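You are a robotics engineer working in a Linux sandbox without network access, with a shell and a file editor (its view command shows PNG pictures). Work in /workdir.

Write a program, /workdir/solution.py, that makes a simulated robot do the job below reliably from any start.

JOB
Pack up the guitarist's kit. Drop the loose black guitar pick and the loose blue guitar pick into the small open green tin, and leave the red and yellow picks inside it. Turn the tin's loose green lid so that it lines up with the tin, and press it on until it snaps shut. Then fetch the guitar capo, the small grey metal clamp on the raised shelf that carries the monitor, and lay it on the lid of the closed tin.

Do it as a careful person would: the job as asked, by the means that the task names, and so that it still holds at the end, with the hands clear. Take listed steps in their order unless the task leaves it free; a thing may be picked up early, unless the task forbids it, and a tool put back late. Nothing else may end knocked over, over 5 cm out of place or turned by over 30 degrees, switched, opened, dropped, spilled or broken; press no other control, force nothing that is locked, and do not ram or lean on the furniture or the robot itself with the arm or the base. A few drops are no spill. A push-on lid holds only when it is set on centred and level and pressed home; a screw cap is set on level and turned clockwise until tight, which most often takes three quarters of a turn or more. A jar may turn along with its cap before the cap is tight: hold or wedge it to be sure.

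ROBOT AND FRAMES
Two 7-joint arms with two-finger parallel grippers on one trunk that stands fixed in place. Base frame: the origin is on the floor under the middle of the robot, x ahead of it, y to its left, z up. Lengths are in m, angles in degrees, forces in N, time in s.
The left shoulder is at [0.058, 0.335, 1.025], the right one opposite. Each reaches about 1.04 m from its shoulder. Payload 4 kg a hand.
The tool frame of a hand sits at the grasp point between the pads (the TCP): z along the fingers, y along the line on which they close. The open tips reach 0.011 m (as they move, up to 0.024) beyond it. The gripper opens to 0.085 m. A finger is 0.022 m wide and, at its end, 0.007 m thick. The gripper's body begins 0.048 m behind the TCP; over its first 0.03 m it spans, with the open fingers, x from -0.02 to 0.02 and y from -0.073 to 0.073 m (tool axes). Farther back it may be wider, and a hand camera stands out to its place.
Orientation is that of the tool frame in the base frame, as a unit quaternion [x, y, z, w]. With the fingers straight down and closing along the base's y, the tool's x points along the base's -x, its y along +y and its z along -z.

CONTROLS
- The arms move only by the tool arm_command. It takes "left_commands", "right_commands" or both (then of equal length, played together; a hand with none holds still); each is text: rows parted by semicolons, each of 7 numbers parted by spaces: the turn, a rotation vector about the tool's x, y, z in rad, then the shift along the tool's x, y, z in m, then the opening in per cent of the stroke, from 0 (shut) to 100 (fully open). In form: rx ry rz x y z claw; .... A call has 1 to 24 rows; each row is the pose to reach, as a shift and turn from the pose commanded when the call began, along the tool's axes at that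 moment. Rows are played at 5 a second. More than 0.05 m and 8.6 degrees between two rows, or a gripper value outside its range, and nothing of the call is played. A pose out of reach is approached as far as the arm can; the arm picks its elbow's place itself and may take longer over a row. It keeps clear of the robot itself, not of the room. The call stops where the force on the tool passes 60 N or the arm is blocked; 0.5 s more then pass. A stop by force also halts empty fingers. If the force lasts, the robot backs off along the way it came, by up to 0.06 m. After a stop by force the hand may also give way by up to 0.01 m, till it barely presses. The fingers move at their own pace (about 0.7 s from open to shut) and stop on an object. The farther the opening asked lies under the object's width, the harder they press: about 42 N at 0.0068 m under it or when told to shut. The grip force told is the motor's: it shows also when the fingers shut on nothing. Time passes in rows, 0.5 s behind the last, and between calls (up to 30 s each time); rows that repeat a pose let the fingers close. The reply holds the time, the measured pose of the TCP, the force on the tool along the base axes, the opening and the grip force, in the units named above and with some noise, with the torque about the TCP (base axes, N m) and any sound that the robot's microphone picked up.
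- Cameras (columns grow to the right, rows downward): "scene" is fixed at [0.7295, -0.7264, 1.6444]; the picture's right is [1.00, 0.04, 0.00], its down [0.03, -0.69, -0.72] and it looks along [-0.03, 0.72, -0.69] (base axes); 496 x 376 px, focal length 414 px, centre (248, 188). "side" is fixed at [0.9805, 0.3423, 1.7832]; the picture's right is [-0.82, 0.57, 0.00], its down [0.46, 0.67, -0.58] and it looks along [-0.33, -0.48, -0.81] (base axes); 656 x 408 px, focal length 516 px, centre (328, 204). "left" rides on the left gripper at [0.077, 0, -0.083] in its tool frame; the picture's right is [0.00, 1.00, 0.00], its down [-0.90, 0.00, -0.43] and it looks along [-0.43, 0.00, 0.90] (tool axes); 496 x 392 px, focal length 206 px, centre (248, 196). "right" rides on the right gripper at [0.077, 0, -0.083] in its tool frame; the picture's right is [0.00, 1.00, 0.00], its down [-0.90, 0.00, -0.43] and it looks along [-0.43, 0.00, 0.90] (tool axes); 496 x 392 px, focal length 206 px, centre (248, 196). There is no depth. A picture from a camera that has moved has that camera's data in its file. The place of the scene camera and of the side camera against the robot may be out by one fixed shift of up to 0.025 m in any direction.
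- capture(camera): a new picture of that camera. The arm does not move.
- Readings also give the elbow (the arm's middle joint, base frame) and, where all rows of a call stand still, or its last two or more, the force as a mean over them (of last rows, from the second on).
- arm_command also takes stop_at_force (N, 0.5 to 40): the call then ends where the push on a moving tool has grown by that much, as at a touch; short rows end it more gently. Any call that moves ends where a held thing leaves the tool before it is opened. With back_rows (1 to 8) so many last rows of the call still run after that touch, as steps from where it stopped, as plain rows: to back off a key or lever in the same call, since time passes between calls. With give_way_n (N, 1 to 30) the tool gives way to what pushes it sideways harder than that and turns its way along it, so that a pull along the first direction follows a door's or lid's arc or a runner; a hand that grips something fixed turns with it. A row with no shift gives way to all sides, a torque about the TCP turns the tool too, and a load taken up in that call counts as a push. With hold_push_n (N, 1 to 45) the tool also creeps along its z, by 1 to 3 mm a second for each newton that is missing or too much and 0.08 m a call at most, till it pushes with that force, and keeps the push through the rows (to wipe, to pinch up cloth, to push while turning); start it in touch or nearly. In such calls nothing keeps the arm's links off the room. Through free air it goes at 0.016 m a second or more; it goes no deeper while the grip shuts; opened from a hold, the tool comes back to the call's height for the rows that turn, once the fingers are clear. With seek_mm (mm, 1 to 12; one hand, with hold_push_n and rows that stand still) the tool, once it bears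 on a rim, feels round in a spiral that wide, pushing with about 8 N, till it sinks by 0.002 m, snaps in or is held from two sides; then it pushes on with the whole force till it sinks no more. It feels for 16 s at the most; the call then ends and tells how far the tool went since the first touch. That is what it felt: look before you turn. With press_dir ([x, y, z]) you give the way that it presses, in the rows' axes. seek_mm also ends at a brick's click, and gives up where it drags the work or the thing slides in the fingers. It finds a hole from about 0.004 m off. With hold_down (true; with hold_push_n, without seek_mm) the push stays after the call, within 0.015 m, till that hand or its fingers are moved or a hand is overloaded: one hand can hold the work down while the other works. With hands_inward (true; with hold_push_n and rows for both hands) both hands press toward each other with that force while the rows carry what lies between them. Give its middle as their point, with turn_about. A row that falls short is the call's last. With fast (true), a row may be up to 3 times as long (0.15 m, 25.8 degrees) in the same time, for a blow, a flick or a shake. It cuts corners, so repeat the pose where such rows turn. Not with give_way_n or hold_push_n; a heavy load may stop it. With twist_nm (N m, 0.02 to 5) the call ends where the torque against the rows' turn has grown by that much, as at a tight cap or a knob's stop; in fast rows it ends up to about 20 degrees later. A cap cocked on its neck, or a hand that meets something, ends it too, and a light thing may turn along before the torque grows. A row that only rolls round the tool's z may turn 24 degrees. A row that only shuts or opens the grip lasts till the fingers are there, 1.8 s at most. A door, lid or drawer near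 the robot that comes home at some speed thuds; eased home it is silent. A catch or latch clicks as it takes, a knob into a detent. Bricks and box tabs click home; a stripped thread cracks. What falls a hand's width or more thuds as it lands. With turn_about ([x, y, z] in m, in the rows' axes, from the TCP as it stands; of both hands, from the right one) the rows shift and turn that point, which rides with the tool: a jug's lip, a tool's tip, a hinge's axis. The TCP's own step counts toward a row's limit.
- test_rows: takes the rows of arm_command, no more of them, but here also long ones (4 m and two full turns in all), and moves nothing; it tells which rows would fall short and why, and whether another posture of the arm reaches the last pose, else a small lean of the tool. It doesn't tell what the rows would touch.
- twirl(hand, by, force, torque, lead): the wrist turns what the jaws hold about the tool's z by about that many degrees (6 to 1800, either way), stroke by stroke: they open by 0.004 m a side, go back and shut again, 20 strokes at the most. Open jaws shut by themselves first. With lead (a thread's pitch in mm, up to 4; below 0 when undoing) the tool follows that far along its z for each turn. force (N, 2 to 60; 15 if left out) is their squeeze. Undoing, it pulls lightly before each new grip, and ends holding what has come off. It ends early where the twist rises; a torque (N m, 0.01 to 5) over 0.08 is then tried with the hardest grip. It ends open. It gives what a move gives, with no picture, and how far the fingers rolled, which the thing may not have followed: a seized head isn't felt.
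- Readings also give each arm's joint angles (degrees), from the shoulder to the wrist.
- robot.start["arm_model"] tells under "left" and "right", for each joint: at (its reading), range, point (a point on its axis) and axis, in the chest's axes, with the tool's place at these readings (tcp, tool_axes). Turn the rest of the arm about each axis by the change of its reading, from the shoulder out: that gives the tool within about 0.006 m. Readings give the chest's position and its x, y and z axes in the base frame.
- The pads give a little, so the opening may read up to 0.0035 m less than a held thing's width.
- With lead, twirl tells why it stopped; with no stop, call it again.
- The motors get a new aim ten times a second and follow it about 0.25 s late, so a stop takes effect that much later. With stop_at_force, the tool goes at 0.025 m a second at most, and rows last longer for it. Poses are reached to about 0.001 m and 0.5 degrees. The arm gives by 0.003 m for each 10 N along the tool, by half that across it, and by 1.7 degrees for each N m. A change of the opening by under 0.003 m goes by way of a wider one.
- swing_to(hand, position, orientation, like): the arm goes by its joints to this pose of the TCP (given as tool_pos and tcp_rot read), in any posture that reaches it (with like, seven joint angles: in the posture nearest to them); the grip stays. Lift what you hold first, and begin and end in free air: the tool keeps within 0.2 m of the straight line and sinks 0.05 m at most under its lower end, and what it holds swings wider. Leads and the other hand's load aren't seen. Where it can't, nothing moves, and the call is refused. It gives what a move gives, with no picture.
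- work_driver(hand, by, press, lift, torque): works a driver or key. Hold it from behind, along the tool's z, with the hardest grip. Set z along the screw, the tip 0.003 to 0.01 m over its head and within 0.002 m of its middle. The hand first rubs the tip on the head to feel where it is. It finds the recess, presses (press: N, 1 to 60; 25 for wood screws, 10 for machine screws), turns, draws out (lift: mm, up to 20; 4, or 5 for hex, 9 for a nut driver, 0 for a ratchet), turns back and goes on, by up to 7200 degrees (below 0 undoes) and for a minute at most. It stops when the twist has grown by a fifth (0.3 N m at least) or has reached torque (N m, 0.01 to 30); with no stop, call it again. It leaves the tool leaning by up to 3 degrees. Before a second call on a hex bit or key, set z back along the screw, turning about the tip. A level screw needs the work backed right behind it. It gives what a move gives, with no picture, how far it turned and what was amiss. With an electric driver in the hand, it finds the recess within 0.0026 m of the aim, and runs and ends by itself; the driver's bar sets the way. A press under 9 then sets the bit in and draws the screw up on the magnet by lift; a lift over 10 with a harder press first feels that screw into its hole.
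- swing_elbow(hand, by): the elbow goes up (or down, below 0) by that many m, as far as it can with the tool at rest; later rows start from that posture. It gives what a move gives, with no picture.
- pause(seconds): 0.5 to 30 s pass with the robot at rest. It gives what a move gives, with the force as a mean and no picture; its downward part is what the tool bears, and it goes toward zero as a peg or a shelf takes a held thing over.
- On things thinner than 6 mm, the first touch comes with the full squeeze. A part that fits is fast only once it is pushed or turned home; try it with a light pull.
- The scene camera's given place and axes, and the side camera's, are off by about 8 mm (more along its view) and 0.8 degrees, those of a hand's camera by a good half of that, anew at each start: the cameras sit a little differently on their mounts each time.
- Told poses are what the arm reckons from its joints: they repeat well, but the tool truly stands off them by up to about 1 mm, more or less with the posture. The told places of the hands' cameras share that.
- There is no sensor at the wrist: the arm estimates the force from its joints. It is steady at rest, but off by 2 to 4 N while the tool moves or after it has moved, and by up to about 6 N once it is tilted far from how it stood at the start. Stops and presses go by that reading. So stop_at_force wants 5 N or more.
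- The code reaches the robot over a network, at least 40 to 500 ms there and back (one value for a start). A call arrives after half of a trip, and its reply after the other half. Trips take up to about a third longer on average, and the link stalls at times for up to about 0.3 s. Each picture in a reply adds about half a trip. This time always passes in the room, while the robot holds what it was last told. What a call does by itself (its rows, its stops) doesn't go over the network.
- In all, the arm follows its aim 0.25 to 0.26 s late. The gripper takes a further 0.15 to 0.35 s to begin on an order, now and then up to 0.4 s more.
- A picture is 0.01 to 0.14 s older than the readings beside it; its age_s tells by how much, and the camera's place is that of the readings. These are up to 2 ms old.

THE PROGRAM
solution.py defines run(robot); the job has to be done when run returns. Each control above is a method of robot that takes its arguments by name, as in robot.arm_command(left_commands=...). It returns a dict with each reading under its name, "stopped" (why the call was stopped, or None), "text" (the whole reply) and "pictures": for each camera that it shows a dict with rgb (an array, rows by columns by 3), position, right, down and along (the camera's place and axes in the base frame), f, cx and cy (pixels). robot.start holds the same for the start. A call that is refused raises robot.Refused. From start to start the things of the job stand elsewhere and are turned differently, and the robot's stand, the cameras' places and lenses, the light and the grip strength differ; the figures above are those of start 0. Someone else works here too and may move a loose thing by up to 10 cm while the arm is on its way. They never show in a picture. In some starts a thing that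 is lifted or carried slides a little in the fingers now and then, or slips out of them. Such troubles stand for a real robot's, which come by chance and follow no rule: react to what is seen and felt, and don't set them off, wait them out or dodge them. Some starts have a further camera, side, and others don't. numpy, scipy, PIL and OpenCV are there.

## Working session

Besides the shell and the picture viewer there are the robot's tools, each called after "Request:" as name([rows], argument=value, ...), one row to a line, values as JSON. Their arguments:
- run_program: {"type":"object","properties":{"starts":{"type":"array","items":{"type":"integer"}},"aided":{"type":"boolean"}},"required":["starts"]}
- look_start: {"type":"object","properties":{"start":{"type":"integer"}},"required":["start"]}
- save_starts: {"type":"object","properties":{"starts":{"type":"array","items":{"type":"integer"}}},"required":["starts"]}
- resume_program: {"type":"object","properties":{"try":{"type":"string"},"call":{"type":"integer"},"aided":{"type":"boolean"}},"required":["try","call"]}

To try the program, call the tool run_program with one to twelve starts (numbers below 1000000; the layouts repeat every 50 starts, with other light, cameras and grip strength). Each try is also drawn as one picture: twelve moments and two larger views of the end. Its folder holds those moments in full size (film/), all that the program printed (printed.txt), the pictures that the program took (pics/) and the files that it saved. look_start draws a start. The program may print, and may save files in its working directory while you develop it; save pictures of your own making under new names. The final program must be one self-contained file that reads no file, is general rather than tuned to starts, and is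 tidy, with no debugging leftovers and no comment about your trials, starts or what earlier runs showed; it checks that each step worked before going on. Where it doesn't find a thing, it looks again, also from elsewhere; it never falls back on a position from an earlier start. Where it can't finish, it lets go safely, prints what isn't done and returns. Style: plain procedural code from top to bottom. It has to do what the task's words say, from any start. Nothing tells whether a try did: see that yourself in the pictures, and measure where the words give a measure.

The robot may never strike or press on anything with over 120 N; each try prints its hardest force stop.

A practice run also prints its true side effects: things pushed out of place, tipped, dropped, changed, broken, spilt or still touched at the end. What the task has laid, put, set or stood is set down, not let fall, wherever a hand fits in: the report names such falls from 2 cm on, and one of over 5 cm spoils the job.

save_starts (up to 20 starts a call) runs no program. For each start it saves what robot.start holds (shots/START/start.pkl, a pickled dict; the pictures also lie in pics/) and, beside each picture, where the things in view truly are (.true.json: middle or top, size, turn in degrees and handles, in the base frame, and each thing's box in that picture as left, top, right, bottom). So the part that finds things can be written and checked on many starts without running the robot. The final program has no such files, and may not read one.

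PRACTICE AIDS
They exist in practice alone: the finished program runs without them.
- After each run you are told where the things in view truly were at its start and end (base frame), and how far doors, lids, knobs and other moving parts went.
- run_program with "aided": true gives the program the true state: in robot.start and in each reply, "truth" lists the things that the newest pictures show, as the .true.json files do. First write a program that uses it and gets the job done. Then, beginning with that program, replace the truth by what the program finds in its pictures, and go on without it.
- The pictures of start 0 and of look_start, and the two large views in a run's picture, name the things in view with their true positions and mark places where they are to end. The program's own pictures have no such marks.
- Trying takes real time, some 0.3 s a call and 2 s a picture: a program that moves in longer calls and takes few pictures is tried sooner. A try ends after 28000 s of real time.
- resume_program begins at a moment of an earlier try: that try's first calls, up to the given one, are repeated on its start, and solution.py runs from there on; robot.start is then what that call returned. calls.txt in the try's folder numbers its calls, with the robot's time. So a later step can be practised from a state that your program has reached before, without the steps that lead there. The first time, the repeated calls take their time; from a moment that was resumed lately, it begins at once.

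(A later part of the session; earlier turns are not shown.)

Request:
run_program(starts=[1040,1027,1038,1042,1001,1007,1012,1018,1023,1031,1035,1046])

```text
start 1040: the program ran to its end; ended at 194 s after 106 calls; force stops 0; side effects: none; picture: runs/112_start1040/film.png
truly, at the start (base frame, m): guitar pick middle [0.521, -0.133, 0.821], turned 3.0 degrees; pick tin middle [0.756, 0.096, 0.83], turned -8.0 degrees; guitar pick middle [0.713, 0.232, 0.821], turned 165.0 degrees; guitar capo middle [0.988, -0.358, 0.987], turned -93.0 degrees; tin lid middle [0.63, 0.15, 0.824], turned -90.0 degrees
truly, at the end (base frame, m): guitar pick middle [0.763, 0.101, 0.825], turned 31.0 degrees; pick tin middle [0.762, 0.099, 0.83], turned -9.0 degrees; guitar pick middle [0.761, 0.098, 0.826], turned 161.0 degrees; guitar capo middle [0.766, 0.103, 0.853], turned -69.0 degrees; tin lid middle [0.762, 0.1, 0.839], turned -9.0 degrees; gel wrist rest middle [0.596, -0.66, 0.828]; second ctrl key middle [0.71, -0.426, 0.827], slid to -0.0 (shut 0.0, open 0.002); second fn key middle [0.71, -0.403, 0.827], slid to -0.0 (shut 0.0, open 0.002); menu key middle [0.71, -0.382, 0.827], slid to -0.0 (shut 0.0, open 0.002); second alt key middle [0.71, -0.359, 0.827], slid to -0.0 (shut 0.0, open 0.002); second shift key middle [0.728, -0.414, 0.827], slid to -0.0 (shut 0.0, open 0.002); slash key middle [0.728, -0.38, 0.827], slid to -0.0 (shut 0.0, open 0.002); dot key middle [0.728, -0.361, 0.827], slid to -0.0 (shut 0.0, open 0.002); instant print middle [0.825, 0.422, 0.981], turned -86.0 degrees; comma key middle [0.728, -0.343, 0.827], slid to -0.0 (shut 0.0, open 0.002); enter key middle [0.746, -0.419, 0.827], slid to -0.0 (shut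 0.0, open 0.002)
truly, parts that move: back arrow key slides from 0 (shut) to 2 (open) mm: -0 at the start, -0 to -0 on the way, -0 at the end; second ctrl key slides from 0 (shut) to 2 (open) mm: -0 at the start, -0 to -0 on the way, -0 at the end; second fn key slides from 0 (shut) to 2 (open) mm: -0 at the start, -0 to -0 on the way, -0 at the end; menu key slides from 0 (shut) to 2 (open) mm: -0 at the start, -0 to -0 on the way, -0 at the end; keypad zero key slides from 0 (shut) to 2 (open) mm: -0 at the start, -0 to -0 on the way, -0 at the end; second alt key slides from 0 (shut) to 2 (open) mm: -0 at the start, -0 to -0 on the way, -0 at the end; second shift key slides from 0 (shut) to 2 (open) mm: -0 at the start, -0 to -0 on the way, -0 at the end; slash key slides from 0 (shut) to 2 (open) mm: -0 at the start, -0 to -0 on the way, -0 at the end
Done.

start 1027: the program ran to its end; ended at 231 s after 106 calls; force stops 0; side effects: none; picture: runs/112_start1027/film.png
truly, at the start (base frame, m): guitar pick middle [0.808, -0.057, 0.821], turned -62.0 degrees; pick tin middle [0.634, 0.3, 0.83], turned -125.0 degrees; guitar pick middle [0.54, 0.082, 0.821], turned 88.0 degrees; guitar capo middle [0.988, -0.308, 0.987], turned -93.0 degrees; tin lid middle [0.63, 0.2, 0.824], turned -90.0 degrees; guitar pick middle [0.619, 0.308, 0.825], turned -35.0 degrees; guitar pick middle [0.649, 0.287, 0.825], turned -35.0 degrees
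truly, at the end (base frame, m): guitar pick middle [0.64, 0.3, 0.825], turned -5.0 degrees; pick tin middle [0.641, 0.302, 0.83], turned -125.0 degrees; guitar pick middle [0.642, 0.301, 0.826], turned -179.0 degrees; guitar capo middle [0.642, 0.305, 0.852], turned -39.0 degrees; tin lid middle [0.641, 0.302, 0.838], turned -125.0 degrees; gel wrist rest middle [0.596, -0.61, 0.828]; guitar pick middle [0.625, 0.31, 0.825], turned -35.0 degrees; keypad zero key middle [0.71, -0.472, 0.827], slid to -0.0 (shut 0.0, open 0.002); pop filter middle [0.378, -0.865, 1.02], turned to -0.0 degrees (shut 0.0, open -60.0); guitar pick middle [0.654, 0.289, 0.825], turned -35.0 degrees; back arrow key middle [0.71, -0.403, 0.827], slid to -0.0 (shut 0.0, open 0.002); second ctrl key middle [0.71, -0.376, 0.827], slid to -0.0 (shut 0.0, open 0.002); keypad enter key middle [0.719, -0.517, 0.827], slid to -0.0 (shut 0.0, open 0.002); second fn key middle [0.71, -0.353, 0.827], slid to -0.0 (shut 0.0, open 0.002); menu key middle [0.71, -0.332, 0.827], slid to -0.0 (shut 0.0, open 0.002); second shift key middle [0.728, -0.364, 0.827], slid to -0.0 (shut 0.0, open 0.002)
truly, parts that move: keypad zero key slides from 0 (shut) to 2 (open) mm: -0 at the start, -0 to -0 on the way, -0 at the end; back arrow key slides from 0 (shut) to 2 (open) mm: -0 at the start, -0 to -0 on the way, -0 at the end; second ctrl key slides from 0 (shut) to 2 (open) mm: -0 at the start, -0 to -0 on the way, -0 at the end; pop filter turns from 0 (shut) to -60 (open) degrees: -0 at the start, -0 to -0 on the way, -0 at the end; second fn key slides from 0 (shut) to 2 (open) mm: -0 at the start, -0 to -0 on the way, -0 at the end; keypad enter key slides from 0 (shut) to 2 (open) mm: -0 at the start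, -0 to -0 on the way, -0 at the end; up arrow key slides from 0 (shut) to 2 (open) mm: -0 at the start, -0 to -0 on the way, -0 at the end; menu key slides from 0 (shut) to 2 (open) mm: -0 at the start, -0 to -0 on the way, -0 at the end
Done.

start 1038: the program ran to its end; ended at 292 s after 155 calls; force stops 0; side effects: none; picture: runs/112_start1038/film.png
truly, at the start (base frame, m): guitar pick middle [0.646, -0.024, 0.821], turned 84.0 degrees; pick tin middle [0.809, -0.03, 0.83], turned -176.0 degrees; guitar pick middle [0.869, 0.281, 0.821], turned 162.0 degrees; guitar capo middle [0.988, -0.308, 0.987], turned -93.0 degrees; tin lid middle [0.63, 0.2, 0.824], turned -90.0 degrees
truly, at the end (base frame, m): guitar pick middle [0.797, -0.031, 0.826], turned 167.0 degrees; pick tin middle [0.796, -0.032, 0.83], turned -163.0 degrees; guitar pick middle [0.794, -0.03, 0.827], turned 167.0 degrees; guitar capo middle [0.794, -0.032, 0.852], turned -70.0 degrees; tin lid middle [0.796, -0.032, 0.838], turned -163.0 degrees; gel wrist rest middle [0.596, -0.61, 0.828]; pop filter middle [0.378, -0.865, 1.02], turned to -0.0 degrees (shut 0.0, open -60.0); back arrow key middle [0.71, -0.403, 0.827], slid to -0.0 (shut 0.0, open 0.002); second ctrl key middle [0.71, -0.376, 0.827], slid to -0.0 (shut 0.0, open 0.002); second fn key middle [0.71, -0.353, 0.827], slid to -0.0 (shut 0.0, open 0.002); up arrow key middle [0.728, -0.421, 0.827], slid to -0.0 (shut 0.0, open 0.002); menu key middle [0.71, -0.332, 0.827], slid to -0.0 (shut 0.0, open 0.002); second shift key middle [0.728, -0.364, 0.827], slid to -0.0 (shut 0.0, open 0.002); instant print middle [0.825, 0.472, 0.981], turned -86.0 degrees; second alt key middle [0.71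, -0.309, 0.827], slid to -0.0 (shut 0.0, open 0.002); slash key middle [0.728, -0.33, 0.827], slid to -0.0 (shut 0.0, open 0.002)
truly, parts that move: keypad zero key slides from 0 (shut) to 2 (open) mm: -0 at the start, -0 to -0 on the way, -0 at the end; back arrow key slides from 0 (shut) to 2 (open) mm: -0 at the start, -0 to -0 on the way, -0 at the end; second ctrl key slides from 0 (shut) to 2 (open) mm: -0 at the start, -0 to -0 on the way, -0 at the end; pop filter turns from 0 (shut) to -60 (open) degrees: -0 at the start, -0 to -0 on the way, -0 at the end; second fn key slides from 0 (shut) to 2 (open) mm: -0 at the start, -0 to -0 on the way, -0 at the end; keypad enter key slides from 0 (shut) to 2 (open) mm: -0 at the start, -0 to -0 on the way, -0 at the end; up arrow key slides from 0 (shut) to 2 (open) mm: -0 at the start, -0 to -0 on the way, -0 at the end; menu key slides from 0 (shut) to 2 (open) mm: -0 at the start, -0 to -0 on the way, -0 at the end
Done.

start 1042: the program ran to its end; ended at 288 s after 143 calls; force stops 0; side effects: none; picture: runs/112_start1042/film.png
truly, at the start (base frame, m): guitar pick middle [0.64, 0.108, 0.821], turned -174.0 degrees; pick tin middle [0.622, 0.025, 0.83], turned -135.0 degrees; guitar pick middle [0.788, 0.35, 0.821], turned 119.0 degrees; guitar capo middle [0.988, -0.308, 0.987], turned -93.0 degrees; tin lid middle [0.63, 0.2, 0.824], turned -90.0 degrees; guitar pick middle [0.609, 0.036, 0.825], turned -45.0 degrees; guitar pick middle [0.634, 0.01, 0.825], turned -45.0 degrees
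truly, at the end (base frame, m): guitar pick middle [0.631, 0.025, 0.826], turned -148.0 degrees; pick tin middle [0.631, 0.025, 0.83], turned -135.0 degrees; guitar pick middle [0.635, 0.026, 0.827], turned 85.0 degrees; guitar capo middle [0.63, 0.028, 0.853], turned -49.0 degrees; tin lid middle [0.631, 0.026, 0.839], turned -135.0 degrees; gel wrist rest middle [0.596, -0.61, 0.828]; pop filter middle [0.378, -0.865, 1.02], turned to -0.0 degrees (shut 0.0, open -60.0); second shift key middle [0.728, -0.364, 0.827], slid to -0.0 (shut 0.0, open 0.002); instant print middle [0.825, 0.472, 0.981], turned -86.0 degrees
truly, parts that move: keypad zero key slides from 0 (shut) to 2 (open) mm: -0 at the start, -0 to -0 on the way, -0 at the end; down arrow key slides from 0 (shut) to 2 (open) mm: -0 at the start, -0 to -0 on the way, -0 at the end; back arrow key slides from 0 (shut) to 2 (open) mm: -0 at the start, -0 to -0 on the way, -0 at the end; second ctrl key slides from 0 (shut) to 2 (open) mm: -0 at the start, -0 to -0 on the way, -0 at the end; second fn key slides from 0 (shut) to 2 (open) mm: -0 at the start, -0 to -0 on the way, -0 at the end; pop filter turns from 0 (shut) to -60 (open) degrees: -0 at the start, -0 to -0 on the way, -0 at the end; keypad enter key slides from 0 (shut) to 2 (open) mm: -0 at the start, -0 to -0 on the way, -0 at the end; up arrow key slides from 0 (shut) to 2 (open) mm: -0 at the start, -0 to -0 on the way, -0 at the end
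Done.

start 1001: the program ran to its end; ended at 271 s after 143 calls; force stops 0; side effects: none; picture: runs/112_start1001/film.png
truly, at the start (base frame, m): guitar pick middle [0.621, -0.009, 0.821], turned -82.0 degrees; pick tin middle [0.559, 0.043, 0.83], turned 155.0 degrees; guitar pick middle [0.757, 0.148, 0.821], turned 14.0 degrees; guitar capo middle [0.988, -0.308, 0.987], turned -93.0 degrees; tin lid middle [0.63, 0.2, 0.824], turned -90.0 degrees; guitar pick middle [0.549, 0.026, 0.825], turned -115.0 degrees; guitar pick middle [0.565, 0.059, 0.825], turned -115.0 degrees
truly, at the end (base frame, m): guitar pick middle [0.562, 0.035, 0.825], turned -146.0 degrees; pick tin middle [0.562, 0.036, 0.83], turned 154.0 degrees; guitar pick middle [0.563, 0.036, 0.826], turned 38.0 degrees; guitar capo middle [0.562, 0.039, 0.852], turned -69.0 degrees; tin lid middle [0.562, 0.036, 0.838], turned 154.0 degrees; gel wrist rest middle [0.596, -0.61, 0.828]; keypad zero key middle [0.71, -0.472, 0.827], slid to -0.0 (shut 0.0, open 0.002); forward arrow key middle [0.71, -0.44, 0.827], slid to -0.0 (shut 0.0, open 0.002); pop filter middle [0.378, -0.865, 1.02], turned to -0.0 degrees (shut 0.0, open -60.0); down arrow key middle [0.71, -0.421, 0.827], slid to -0.0 (shut 0.0, open 0.002); keypad dot key middle [0.71, -0.499, 0.827], slid to -0.0 (shut 0.0, open 0.002); back arrow key middle [0.71, -0.403, 0.827], slid to -0.0 (shut 0.0, open 0.002); second ctrl key middle [0.71, -0.376, 0.827], slid to -0.0 (shut 0.0, open 0.002); keypad enter key middle [0.719, -0.517, 0.827], slid to -0.0 (shut 0.0, open 0.002); second fn key middle [0.71, -0.353, 0.827], slid to -0.0 (shut 0.0, open 0.002); keypad one key middle [0.728, -0.462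, 0.827], slid to -0.0 (shut 0.0, open 0.002)
truly, parts that move: forward arrow key slides from 0 (shut) to 2 (open) mm: -0 at the start, -0 to -0 on the way, -0 at the end; keypad zero key slides from 0 (shut) to 2 (open) mm: -0 at the start, -0 to -0 on the way, -0 at the end; down arrow key slides from 0 (shut) to 2 (open) mm: -0 at the start, -0 to -0 on the way, -0 at the end; back arrow key slides from 0 (shut) to 2 (open) mm: -0 at the start, -0 to -0 on the way, -0 at the end; keypad dot key slides from 0 (shut) to 2 (open) mm: -0 at the start, -0 to -0 on the way, -0 at the end; second ctrl key slides from 0 (shut) to 2 (open) mm: -0 at the start, -0 to -0 on the way, -0 at the end; pop filter turns from 0 (shut) to -60 (open) degrees: -0 at the start, -0 to -0 on the way, -0 at the end; second fn key slides from 0 (shut) to 2 (open) mm: -0 at the start, -0 to -0 on the way, -0 at the end
Done.

start 1007: the program ran to its end; ended at 254 s after 119 calls; force stops 0; side effects: none; picture: runs/112_start1007/film.png
truly, at the start (base frame, m): guitar pick middle [0.763, 0.049, 0.821], turned -61.0 degrees; pick tin middle [0.663, 0.051, 0.83], turned 29.0 degrees; guitar pick middle [0.514, 0.121, 0.821], turned -16.0 degrees; guitar capo middle [0.988, -0.258, 0.987], turned -93.0 degrees; tin lid middle [0.63, 0.25, 0.824], turned -90.0 degrees; guitar pick middle [0.655, 0.068, 0.825], turned 119.0 degrees; guitar pick middle [0.673, 0.037, 0.825], turned 119.0 degrees
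truly, at the end (base frame, m): guitar pick middle [0.674, 0.053, 0.826], turned -23.0 degrees; pick tin middle [0.673, 0.053, 0.83], turned 30.0 degrees; guitar pick middle [0.674, 0.052, 0.827], turned -25.0 degrees; guitar capo middle [0.678, 0.054, 0.852], turned -59.0 degrees; tin lid middle [0.673, 0.053, 0.838], turned -150.0 degrees; gel wrist rest middle [0.596, -0.56, 0.828]; pop filter middle [0.378, -0.815, 1.02], turned to -0.0 degrees (shut 0.0, open -60.0); keypad dot key middle [0.71, -0.449, 0.827], slid to -0.0 (shut 0.0, open 0.002); keypad zero key middle [0.71, -0.422, 0.827], slid to -0.0 (shut 0.0, open 0.002); forward arrow key middle [0.71, -0.39, 0.827], slid to -0.0 (shut 0.0, open 0.002); keypad enter key middle [0.719, -0.467, 0.827], slid to -0.0 (shut 0.0, open 0.002); down arrow key middle [0.71, -0.371, 0.827], slid to -0.0 (shut 0.0, open 0.002); back arrow key middle [0.71, -0.353, 0.827], slid to -0.0 (shut 0.0, open 0.002); keypad three key middle [0.728, -0.449, 0.827], slid to -0.0 (shut 0.0, open 0.002); keypad two key middle [0.728, -0.431, 0.827], slid to -0.0 (shut 0.0, open 0.002); keypad one key middle [0.728, -0.412, 0.827], slid to -0.0 (shut 0.0, open 0.002)
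truly, parts that move: pop filter turns from 0 (shut) to -60 (open) degrees: -0 at the start, -0 to -0 on the way, -0 at the end; keypad dot key slides from 0 (shut) to 2 (open) mm: -0 at the start, -0 to -0 on the way, -0 at the end; keypad zero key slides from 0 (shut) to 2 (open) mm: -0 at the start, -0 to -0 on the way, -0 at the end; forward arrow key slides from 0 (shut) to 2 (open) mm: -0 at the start, -0 to -0 on the way, -0 at the end; down arrow key slides from 0 (shut) to 2 (open) mm: -0 at the start, -0 to -0 on the way, -0 at the end; keypad enter key slides from 0 (shut) to 2 (open) mm: -0 at the start, -0 to -0 on the way, -0 at the end; back arrow key slides from 0 (shut) to 2 (open) mm: -0 at the start, -0 to -0 on the way, -0 at the end; keypad three key slides from 0 (shut) to 2 (open) mm: -0 at the start, -0 to -0 on the way, -0 at the end
Done.

start 1012: the program ran to its end; ended at 217 s after 101 calls; force stops 0; side effects: none; picture: runs/112_start1012/film.png
truly, at the start (base frame, m): guitar pick middle [0.629, 0.037, 0.821], turned -67.0 degrees; pick tin middle [0.808, 0.072, 0.83], turned -103.0 degrees; guitar pick middle [0.798, -0.064, 0.821], turned 59.0 degrees; guitar capo middle [0.988, -0.308, 0.987], turned -93.0 degrees; tin lid middle [0.63, 0.2, 0.824], turned -90.0 degrees
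truly, at the end (base frame, m): guitar pick middle [0.811, 0.065, 0.826], turned -20.0 degrees; pick tin middle [0.811, 0.065, 0.83], turned -104.0 degrees; guitar pick middle [0.811, 0.065, 0.827], turned 29.0 degrees; guitar capo middle [0.81, 0.068, 0.852], turned -49.0 degrees; tin lid middle [0.811, 0.065, 0.838], turned -104.0 degrees; gel wrist rest middle [0.596, -0.609, 0.828]; pop filter middle [0.378, -0.865, 1.02], turned to -0.0 degrees (shut 0.0, open -60.0); keypad zero key middle [0.71, -0.471, 0.827], slid to -0.0 (shut 0.0, open 0.002); forward arrow key middle [0.71, -0.439, 0.827], slid to -0.0 (shut 0.0, open 0.002); keypad dot key middle [0.71, -0.499, 0.827], slid to -0.0 (shut 0.0, open 0.002); down arrow key middle [0.71, -0.421, 0.827], slid to -0.0 (shut 0.0, open 0.002); back arrow key middle [0.71, -0.403, 0.827], slid to -0.0 (shut 0.0, open 0.002); second ctrl key middle [0.71, -0.375, 0.827], slid to -0.0 (shut 0.0, open 0.002); keypad enter key middle [0.719, -0.517, 0.827], slid to -0.0 (shut 0.0, open 0.002); keypad one key middle [0.728, -0.462, 0.827], slid to -0.0 (shut 0.0, open 0.002); second fn key middle [0.71, -0.353, 0.827], slid to -0.0 (shut 0.0, open 0.002)
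truly, parts that move: forward arrow key slides from 0 (shut) to 2 (open) mm: -0 at the start, -0 to -0 on the way, -0 at the end; keypad zero key slides from 0 (shut) to 2 (open) mm: -0 at the start, -0 to -0 on the way, -0 at the end; down arrow key slides from 0 (shut) to 2 (open) mm: -0 at the start, -0 to -0 on the way, -0 at the end; back arrow key slides from 0 (shut) to 2 (open) mm: -0 at the start, -0 to -0 on the way, -0 at the end; keypad dot key slides from 0 (shut) to 2 (open) mm: -0 at the start, -0 to -0 on the way, -0 at the end; second ctrl key slides from 0 (shut) to 2 (open) mm: -0 at the start, -0 to -0 on the way, -0 at the end; pop filter turns from 0 (shut) to -60 (open) degrees: -0 at the start, -0 to -0 on the way, -0 at the end; second fn key slides from 0 (shut) to 2 (open) mm: -0 at the start, -0 to -0 on the way, -0 at the end
Done.

start 1018: the program ran to its end; ended at 200 s after 102 calls; force stops 0; side effects: none; picture: runs/112_start1018/film.png
truly, at the start (base frame, m): guitar pick middle [0.526, 0.045, 0.821], turned -107.0 degrees; pick tin middle [0.734, 0.073, 0.83], turned 38.0 degrees; guitar pick middle [0.686, 0.304, 0.821], turned -17.0 degrees; guitar capo middle [0.988, -0.308, 0.987], turned -93.0 degrees; tin lid middle [0.63, 0.2, 0.824], turned -90.0 degrees
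truly, at the end (base frame, m): guitar pick middle [0.74, 0.074, 0.826], turned -148.0 degrees; pick tin middle [0.741, 0.075, 0.83], turned 39.0 degrees; guitar pick middle [0.743, 0.073, 0.827], turned -20.0 degrees; guitar capo middle [0.741, 0.08, 0.852], turned -49.0 degrees; tin lid middle [0.741, 0.075, 0.838], turned -141.0 degrees; gel wrist rest middle [0.596, -0.61, 0.828]; keypad zero key middle [0.71, -0.472, 0.827], slid to -0.0 (shut 0.0, open 0.002); pop filter middle [0.378, -0.865, 1.02], turned to -0.0 degrees (shut 0.0, open -60.0); second ctrl key middle [0.71, -0.376, 0.827], slid to -0.0 (shut 0.0, open 0.002); keypad enter key middle [0.719, -0.517, 0.827], slid to -0.0 (shut 0.0, open 0.002); second fn key middle [0.71, -0.353, 0.827], slid to -0.0 (shut 0.0, open 0.002); menu key middle [0.71, -0.332, 0.827], slid to -0.0 (shut 0.0, open 0.002); second shift key middle [0.728, -0.364, 0.827], slid to -0.0 (shut 0.0, open 0.002); second alt key middle [0.71, -0.309, 0.827], slid to -0.0 (shut 0.0, open 0.002); instant print middle [0.825, 0.472, 0.981], turned -86.0 degrees; slash key middle [0.728, -0.33, 0.827], slid to -0.0 (shut 0.0, open 0.002)
truly, parts that move: keypad zero key slides from 0 (shut) to 2 (open) mm: -0 at the start, -0 to -0 on the way, -0 at the end; keypad dot key slides from 0 (shut) to 2 (open) mm: -0 at the start, -0 to -0 on the way, -0 at the end; second ctrl key slides from 0 (shut) to 2 (open) mm: -0 at the start, -0 to -0 on the way, -0 at the end; second fn key slides from 0 (shut) to 2 (open) mm: -0 at the start, -0 to -0 on the way, -0 at the end; pop filter turns from 0 (shut) to -60 (open) degrees: -0 at the start, -0 to -0 on the way, -0 at the end; keypad enter key slides from 0 (shut) to 2 (open) mm: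 -0 at the start, -0 to -0 on the way, -0 at the end; menu key slides from 0 (shut) to 2 (open) mm: -0 at the start, -0 to -0 on the way, -0 at the end; keypad three key slides from 0 (shut) to 2 (open) mm: -0 at the start, -0 to -0 on the way, -0 at the end
Done.

start 1023: the program ran to its end; ended at 219 s after 118 calls; force stops 0; side effects: none; picture: runs/112_start1023/film.png
truly, at the start (base frame, m): guitar pick middle [0.679, -0.071, 0.821], turned -94.0 degrees; pick tin middle [0.782, 0.187, 0.83], turned 34.0 degrees; guitar pick middle [0.761, -0.056, 0.821], turned -88.0 degrees; guitar capo middle [0.988, -0.308, 0.987], turned -93.0 degrees; tin lid middle [0.63, 0.2, 0.824], turned -90.0 degrees
truly, at the end (base frame, m): guitar pick middle [0.787, 0.184, 0.826], turned -142.0 degrees; pick tin middle [0.789, 0.182, 0.83], turned 34.0 degrees; guitar pick middle [0.784, 0.18, 0.827], turned -78.0 degrees; guitar capo middle [0.792, 0.187, 0.852], turned -59.0 degrees; tin lid middle [0.789, 0.182, 0.838], turned -146.0 degrees; gel wrist rest middle [0.596, -0.61, 0.828]; pop filter middle [0.378, -0.865, 1.02], turned to -0.0 degrees (shut 0.0, open -60.0); second shift key middle [0.728, -0.364, 0.827], slid to -0.0 (shut 0.0, open 0.002); second alt key middle [0.71, -0.309, 0.827], slid to -0.0 (shut 0.0, open 0.002); instant print middle [0.825, 0.472, 0.981], turned -86.0 degrees
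truly, parts that move: down arrow key slides from 0 (shut) to 2 (open) mm: -0 at the start, -0 to -0 on the way, -0 at the end; back arrow key slides from 0 (shut) to 2 (open) mm: -0 at the start, -0 to -0 on the way, -0 at the end; second ctrl key slides from 0 (shut) to 2 (open) mm: -0 at the start, -0 to -0 on the way, -0 at the end; pop filter turns from 0 (shut) to -60 (open) degrees: -0 at the start, -0 to -0 on the way, -0 at the end; second fn key slides from 0 (shut) to 2 (open) mm: -0 at the start, -0 to -0 on the way, -0 at the end; keypad enter key slides from 0 (shut) to 2 (open) mm: -0 at the start, -0 to -0 on the way, -0 at the end; up arrow key slides from 0 (shut) to 2 (open) mm: -0 at the start, -0 to -0 on the way, -0 at the end; menu key slides from 0 (shut) to 2 (open) mm: -0 at the start, -0 to -0 on the way, -0 at the end
Done.

start 1031: the program ran to its end; ended at 194 s after 98 calls; force stops 0; side effects: none; picture: runs/112_start1031/film.png
truly, at the start (base frame, m): guitar pick middle [0.722, -0.02, 0.821], turned -71.0 degrees; pick tin middle [0.539, -0.011, 0.83], turned -179.0 degrees; guitar pick middle [0.728, 0.134, 0.821], turned 114.0 degrees; guitar capo middle [0.988, -0.258, 0.987], turned -93.0 degrees; tin lid middle [0.63, 0.25, 0.824], turned -90.0 degrees; guitar pick middle [0.537, -0.03, 0.825], turned -89.0 degrees; guitar pick middle [0.537, 0.006, 0.825], turned -89.0 degrees
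truly, at the end (base frame, m): guitar pick middle [0.547, -0.015, 0.825], turned -33.0 degrees; pick tin middle [0.548, -0.014, 0.83], turned -178.0 degrees; guitar pick middle [0.549, -0.015, 0.826], turned 146.0 degrees; guitar capo middle [0.548, -0.011, 0.852], turned -69.0 degrees; tin lid middle [0.548, -0.014, 0.838], turned -178.0 degrees; gel wrist rest middle [0.596, -0.56, 0.828]; pop filter middle [0.378, -0.815, 1.02], turned to -0.0 degrees (shut 0.0, open -60.0); keypad enter key middle [0.719, -0.467, 0.827], slid to -0.0 (shut 0.0, open 0.002); down arrow key middle [0.71, -0.371, 0.827], slid to -0.0 (shut 0.0, open 0.002); back arrow key middle [0.71, -0.353, 0.827], slid to -0.0 (shut 0.0, open 0.002); second ctrl key middle [0.71, -0.326, 0.827], slid to -0.0 (shut 0.0, open 0.002); second fn key middle [0.71, -0.303, 0.827], slid to -0.0 (shut 0.0, open 0.002); instant print middle [0.825, 0.522, 0.981], turned -86.0 degrees; menu key middle [0.71, -0.282, 0.827], slid to -0.0 (shut 0.0, open 0.002)
truly, parts that move: pop filter turns from 0 (shut) to -60 (open) degrees: -0 at the start, -0 to -0 on the way, -0 at the end; keypad zero key slides from 0 (shut) to 2 (open) mm: -0 at the start, -0 to -0 on the way, -0 at the end; down arrow key slides from 0 (shut) to 2 (open) mm: -0 at the start, -0 to -0 on the way, -0 at the end; keypad enter key slides from 0 (shut) to 2 (open) mm: -0 at the start, -0 to -0 on the way, -0 at the end; back arrow key slides from 0 (shut) to 2 (open) mm: -0 at the start, -0 to -0 on the way, -0 at the end; keypad three key slides from 0 (shut) to 2 (open) mm: -0 at the start, -0 to -0 on the way, -0 at the end; keypad two key slides from 0 (shut) to 2 (open) mm: -0 at the start, -0 to -0 on the way, -0 at the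 end; keypad one key slides from 0 (shut) to 2 (open) mm: -0 at the start, -0 to -0 on the way, -0 at the end
Done.

start 1035: the program ran to its end; ended at 201 s after 113 calls; force stops 0; side effects: none; picture: runs/112_start1035/film.png
truly, at the start (base frame, m): guitar pick middle [0.695, 0.057, 0.821], turned 4.0 degrees; pick tin middle [0.539, -0.049, 0.83], turned -67.0 degrees; guitar pick middle [0.845, 0.132, 0.821], turned 106.0 degrees; guitar capo middle [0.988, -0.308, 0.987], turned -93.0 degrees; tin lid middle [0.63, 0.2, 0.824], turned -90.0 degrees; guitar pick middle [0.524, -0.057, 0.825], turned 23.0 degrees
truly, at the end (base frame, m): guitar pick middle [0.544, -0.051, 0.826], turned -38.0 degrees; pick tin middle [0.544, -0.051, 0.83], turned -68.0 degrees; guitar pick middle [0.547, -0.049, 0.827], turned 72.0 degrees; guitar capo middle [0.544, -0.048, 0.853], turned -49.0 degrees; tin lid middle [0.544, -0.052, 0.839], turned -68.0 degrees; gel wrist rest middle [0.596, -0.61, 0.828]; keypad zero key middle [0.71, -0.472, 0.827], slid to -0.0 (shut 0.0, open 0.002); pop filter middle [0.378, -0.865, 1.02], turned to -0.0 degrees (shut 0.0, open -60.0); back arrow key middle [0.71, -0.403, 0.827], slid to -0.0 (shut 0.0, open 0.002); second ctrl key middle [0.71, -0.376, 0.827], slid to -0.0 (shut 0.0, open 0.002); keypad enter key middle [0.719, -0.517, 0.827], slid to -0.0 (shut 0.0, open 0.002); second fn key middle [0.71, -0.353, 0.827], slid to -0.0 (shut 0.0, open 0.002); menu key middle [0.71, -0.332, 0.827], slid to -0.0 (shut 0.0, open 0.002); second shift key middle [0.728, -0.364, 0.827], slid to -0.0 (shut 0.0, open 0.002); second alt key middle [0.71, -0.309, 0.827], slid to -0.0 (shut 0.0, open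 0.002); instant print middle [0.825, 0.472, 0.981], turned -86.0 degrees
truly, parts that move: keypad zero key slides from 0 (shut) to 2 (open) mm: -0 at the start, -0 to -0 on the way, -0 at the end; back arrow key slides from 0 (shut) to 2 (open) mm: -0 at the start, -0 to -0 on the way, -0 at the end; second ctrl key slides from 0 (shut) to 2 (open) mm: -0 at the start, -0 to -0 on the way, -0 at the end; pop filter turns from 0 (shut) to -60 (open) degrees: -0 at the start, -0 to -0 on the way, -0 at the end; second fn key slides from 0 (shut) to 2 (open) mm: -0 at the start, -0 to -0 on the way, -0 at the end; keypad enter key slides from 0 (shut) to 2 (open) mm: -0 at the start, -0 to -0 on the way, -0 at the end; menu key slides from 0 (shut) to 2 (open) mm: -0 at the start, -0 to -0 on the way, -0 at the end; second shift key slides from 0 (shut) to 2 (open) mm: -0 at the start, -0 to -0 on the way, -0 at the end
Done.

start 1046: the program ran to its end; ended at 212 s after 101 calls; force stops 0; side effects: none; picture: runs/112_start1046/film.png
truly, at the start (base frame, m): guitar pick middle [0.765, 0.148, 0.821], turned -98.0 degrees; pick tin middle [0.537, 0.115, 0.83], turned -118.0 degrees; guitar pick middle [0.735, 0.37, 0.821], turned 153.0 degrees; guitar capo middle [0.988, -0.258, 0.987], turned -93.0 degrees; tin lid middle [0.63, 0.25, 0.824], turned -90.0 degrees; guitar pick middle [0.521, 0.121, 0.825], turned -28.0 degrees; guitar pick middle [0.553, 0.104, 0.825], turned -28.0 degrees
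truly, at the end (base frame, m): guitar pick middle [0.538, 0.116, 0.825], turned -92.0 degrees; pick tin middle [0.543, 0.118, 0.83], turned -118.0 degrees; guitar pick middle [0.544, 0.118, 0.826], turned 154.0 degrees; guitar capo middle [0.544, 0.123, 0.853], turned -39.0 degrees; tin lid middle [0.543, 0.118, 0.839], turned -118.0 degrees; gel wrist rest middle [0.596, -0.56, 0.828]; pop filter middle [0.378, -0.815, 1.02], turned to -0.0 degrees (shut 0.0, open -60.0); keypad zero key middle [0.71, -0.422, 0.827], slid to -0.0 (shut 0.0, open 0.002); keypad enter key middle [0.719, -0.467, 0.827], slid to -0.0 (shut 0.0, open 0.002); instant print middle [0.825, 0.522, 0.981], turned -86.0 degrees
truly, parts that move: pop filter turns from 0 (shut) to -60 (open) degrees: -0 at the start, -0 to -0 on the way, -0 at the end; keypad dot key slides from 0 (shut) to 2 (open) mm: -0 at the start, -0 to -0 on the way, -0 at the end; keypad zero key slides from 0 (shut) to 2 (open) mm: -0 at the start, -0 to -0 on the way, -0 at the end; forward arrow key slides from 0 (shut) to 2 (open) mm: -0 at the start, -0 to -0 on the way, -0 at the end; down arrow key slides from 0 (shut) to 2 (open) mm: -0 at the start, -0 to -0 on the way, -0 at the end; keypad enter key slides from 0 (shut) to 2 (open) mm: -0 at the start, -0 to -0 on the way, -0 at the end; back arrow key slides from 0 (shut) to 2 (open) mm: -0 at the start, -0 to -0 on the way, -0 at the end; keypad two key slides from 0 (shut) to 2 (open) mm: -0 at the start, -0 to -0 on the way, -0 at the end
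Done.
```

View /workdir/runs/112_start1038/film.png

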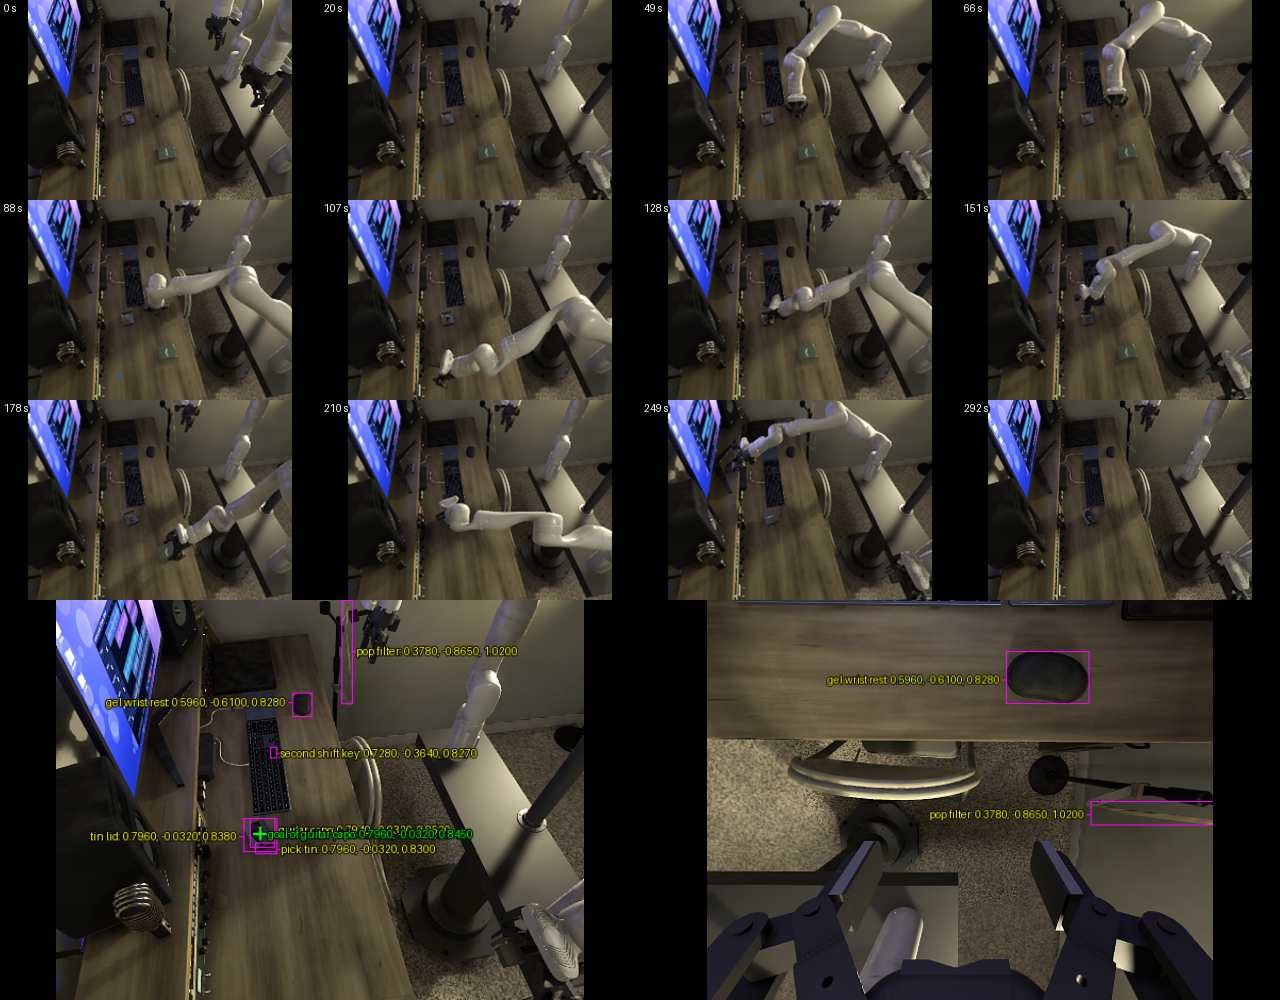

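```bash
cd /workdir; ls runs/112_start1038; head -30 runs/112_start1038/calls.txt; cat t55.py; cat runs/112_start1038/printed.txt
```

```text
calls.txt
film
film.png
pics
printed.txt
solution.py
1 5.4 s arm_command
2 6.2 s arm_command
3 11.7 s arm_command
4 12.7 s arm_command
5 12.8 s capture
6 14.3 s arm_command
7 14.4 s capture
8 15.9 s arm_command
9 16.0 s capture
10 19.7 s arm_command
11 23.1 s arm_command
12 23.2 s capture
13 24.7 s arm_command
14 24.8 s capture
15 26.3 s arm_command
16 26.4 s capture
17 43.6 s arm_command
18 44.6 s arm_command
19 44.7 s capture
20 47.1 s arm_command
21 49.3 s arm_command
22 51.1 s arm_command
23 53.0 s arm_command
24 54.4 s arm_command
25 56.0 s arm_command
26 56.2 s capture
27 58.5 s arm_command
28 60.6 s arm_command
29 61.9 s arm_command
30 63.6 s arm_command
import sys,glob,os,cv2,numpy as np
d=sys.argv[1]; fs=[f for f in sorted(glob.glob(f'runs/{d}/pics/*.png')) if not os.path.basename(f).startswith('000')][6:]
t=[]
for f in fs:
    im=cv2.imread(f); im=(255*(im/255.)**0.7).astype(np.uint8)[20:330,70:426]; im=cv2.resize(im,(250,218),interpolation=cv2.INTER_AREA)
    cv2.putText(im,os.path.basename(f)[:-4],(3,14),0,0.5,(0,255,255),1); t.append(im)
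while len(t)%6: t.append(np.zeros_like(t[0]))
cv2.imwrite(sys.argv[2] if len(sys.argv)>2 else 'v/a.png',np.vstack([np.hstack(t[i:i+6]) for i in range(0,len(t),6)]))
Done.
```

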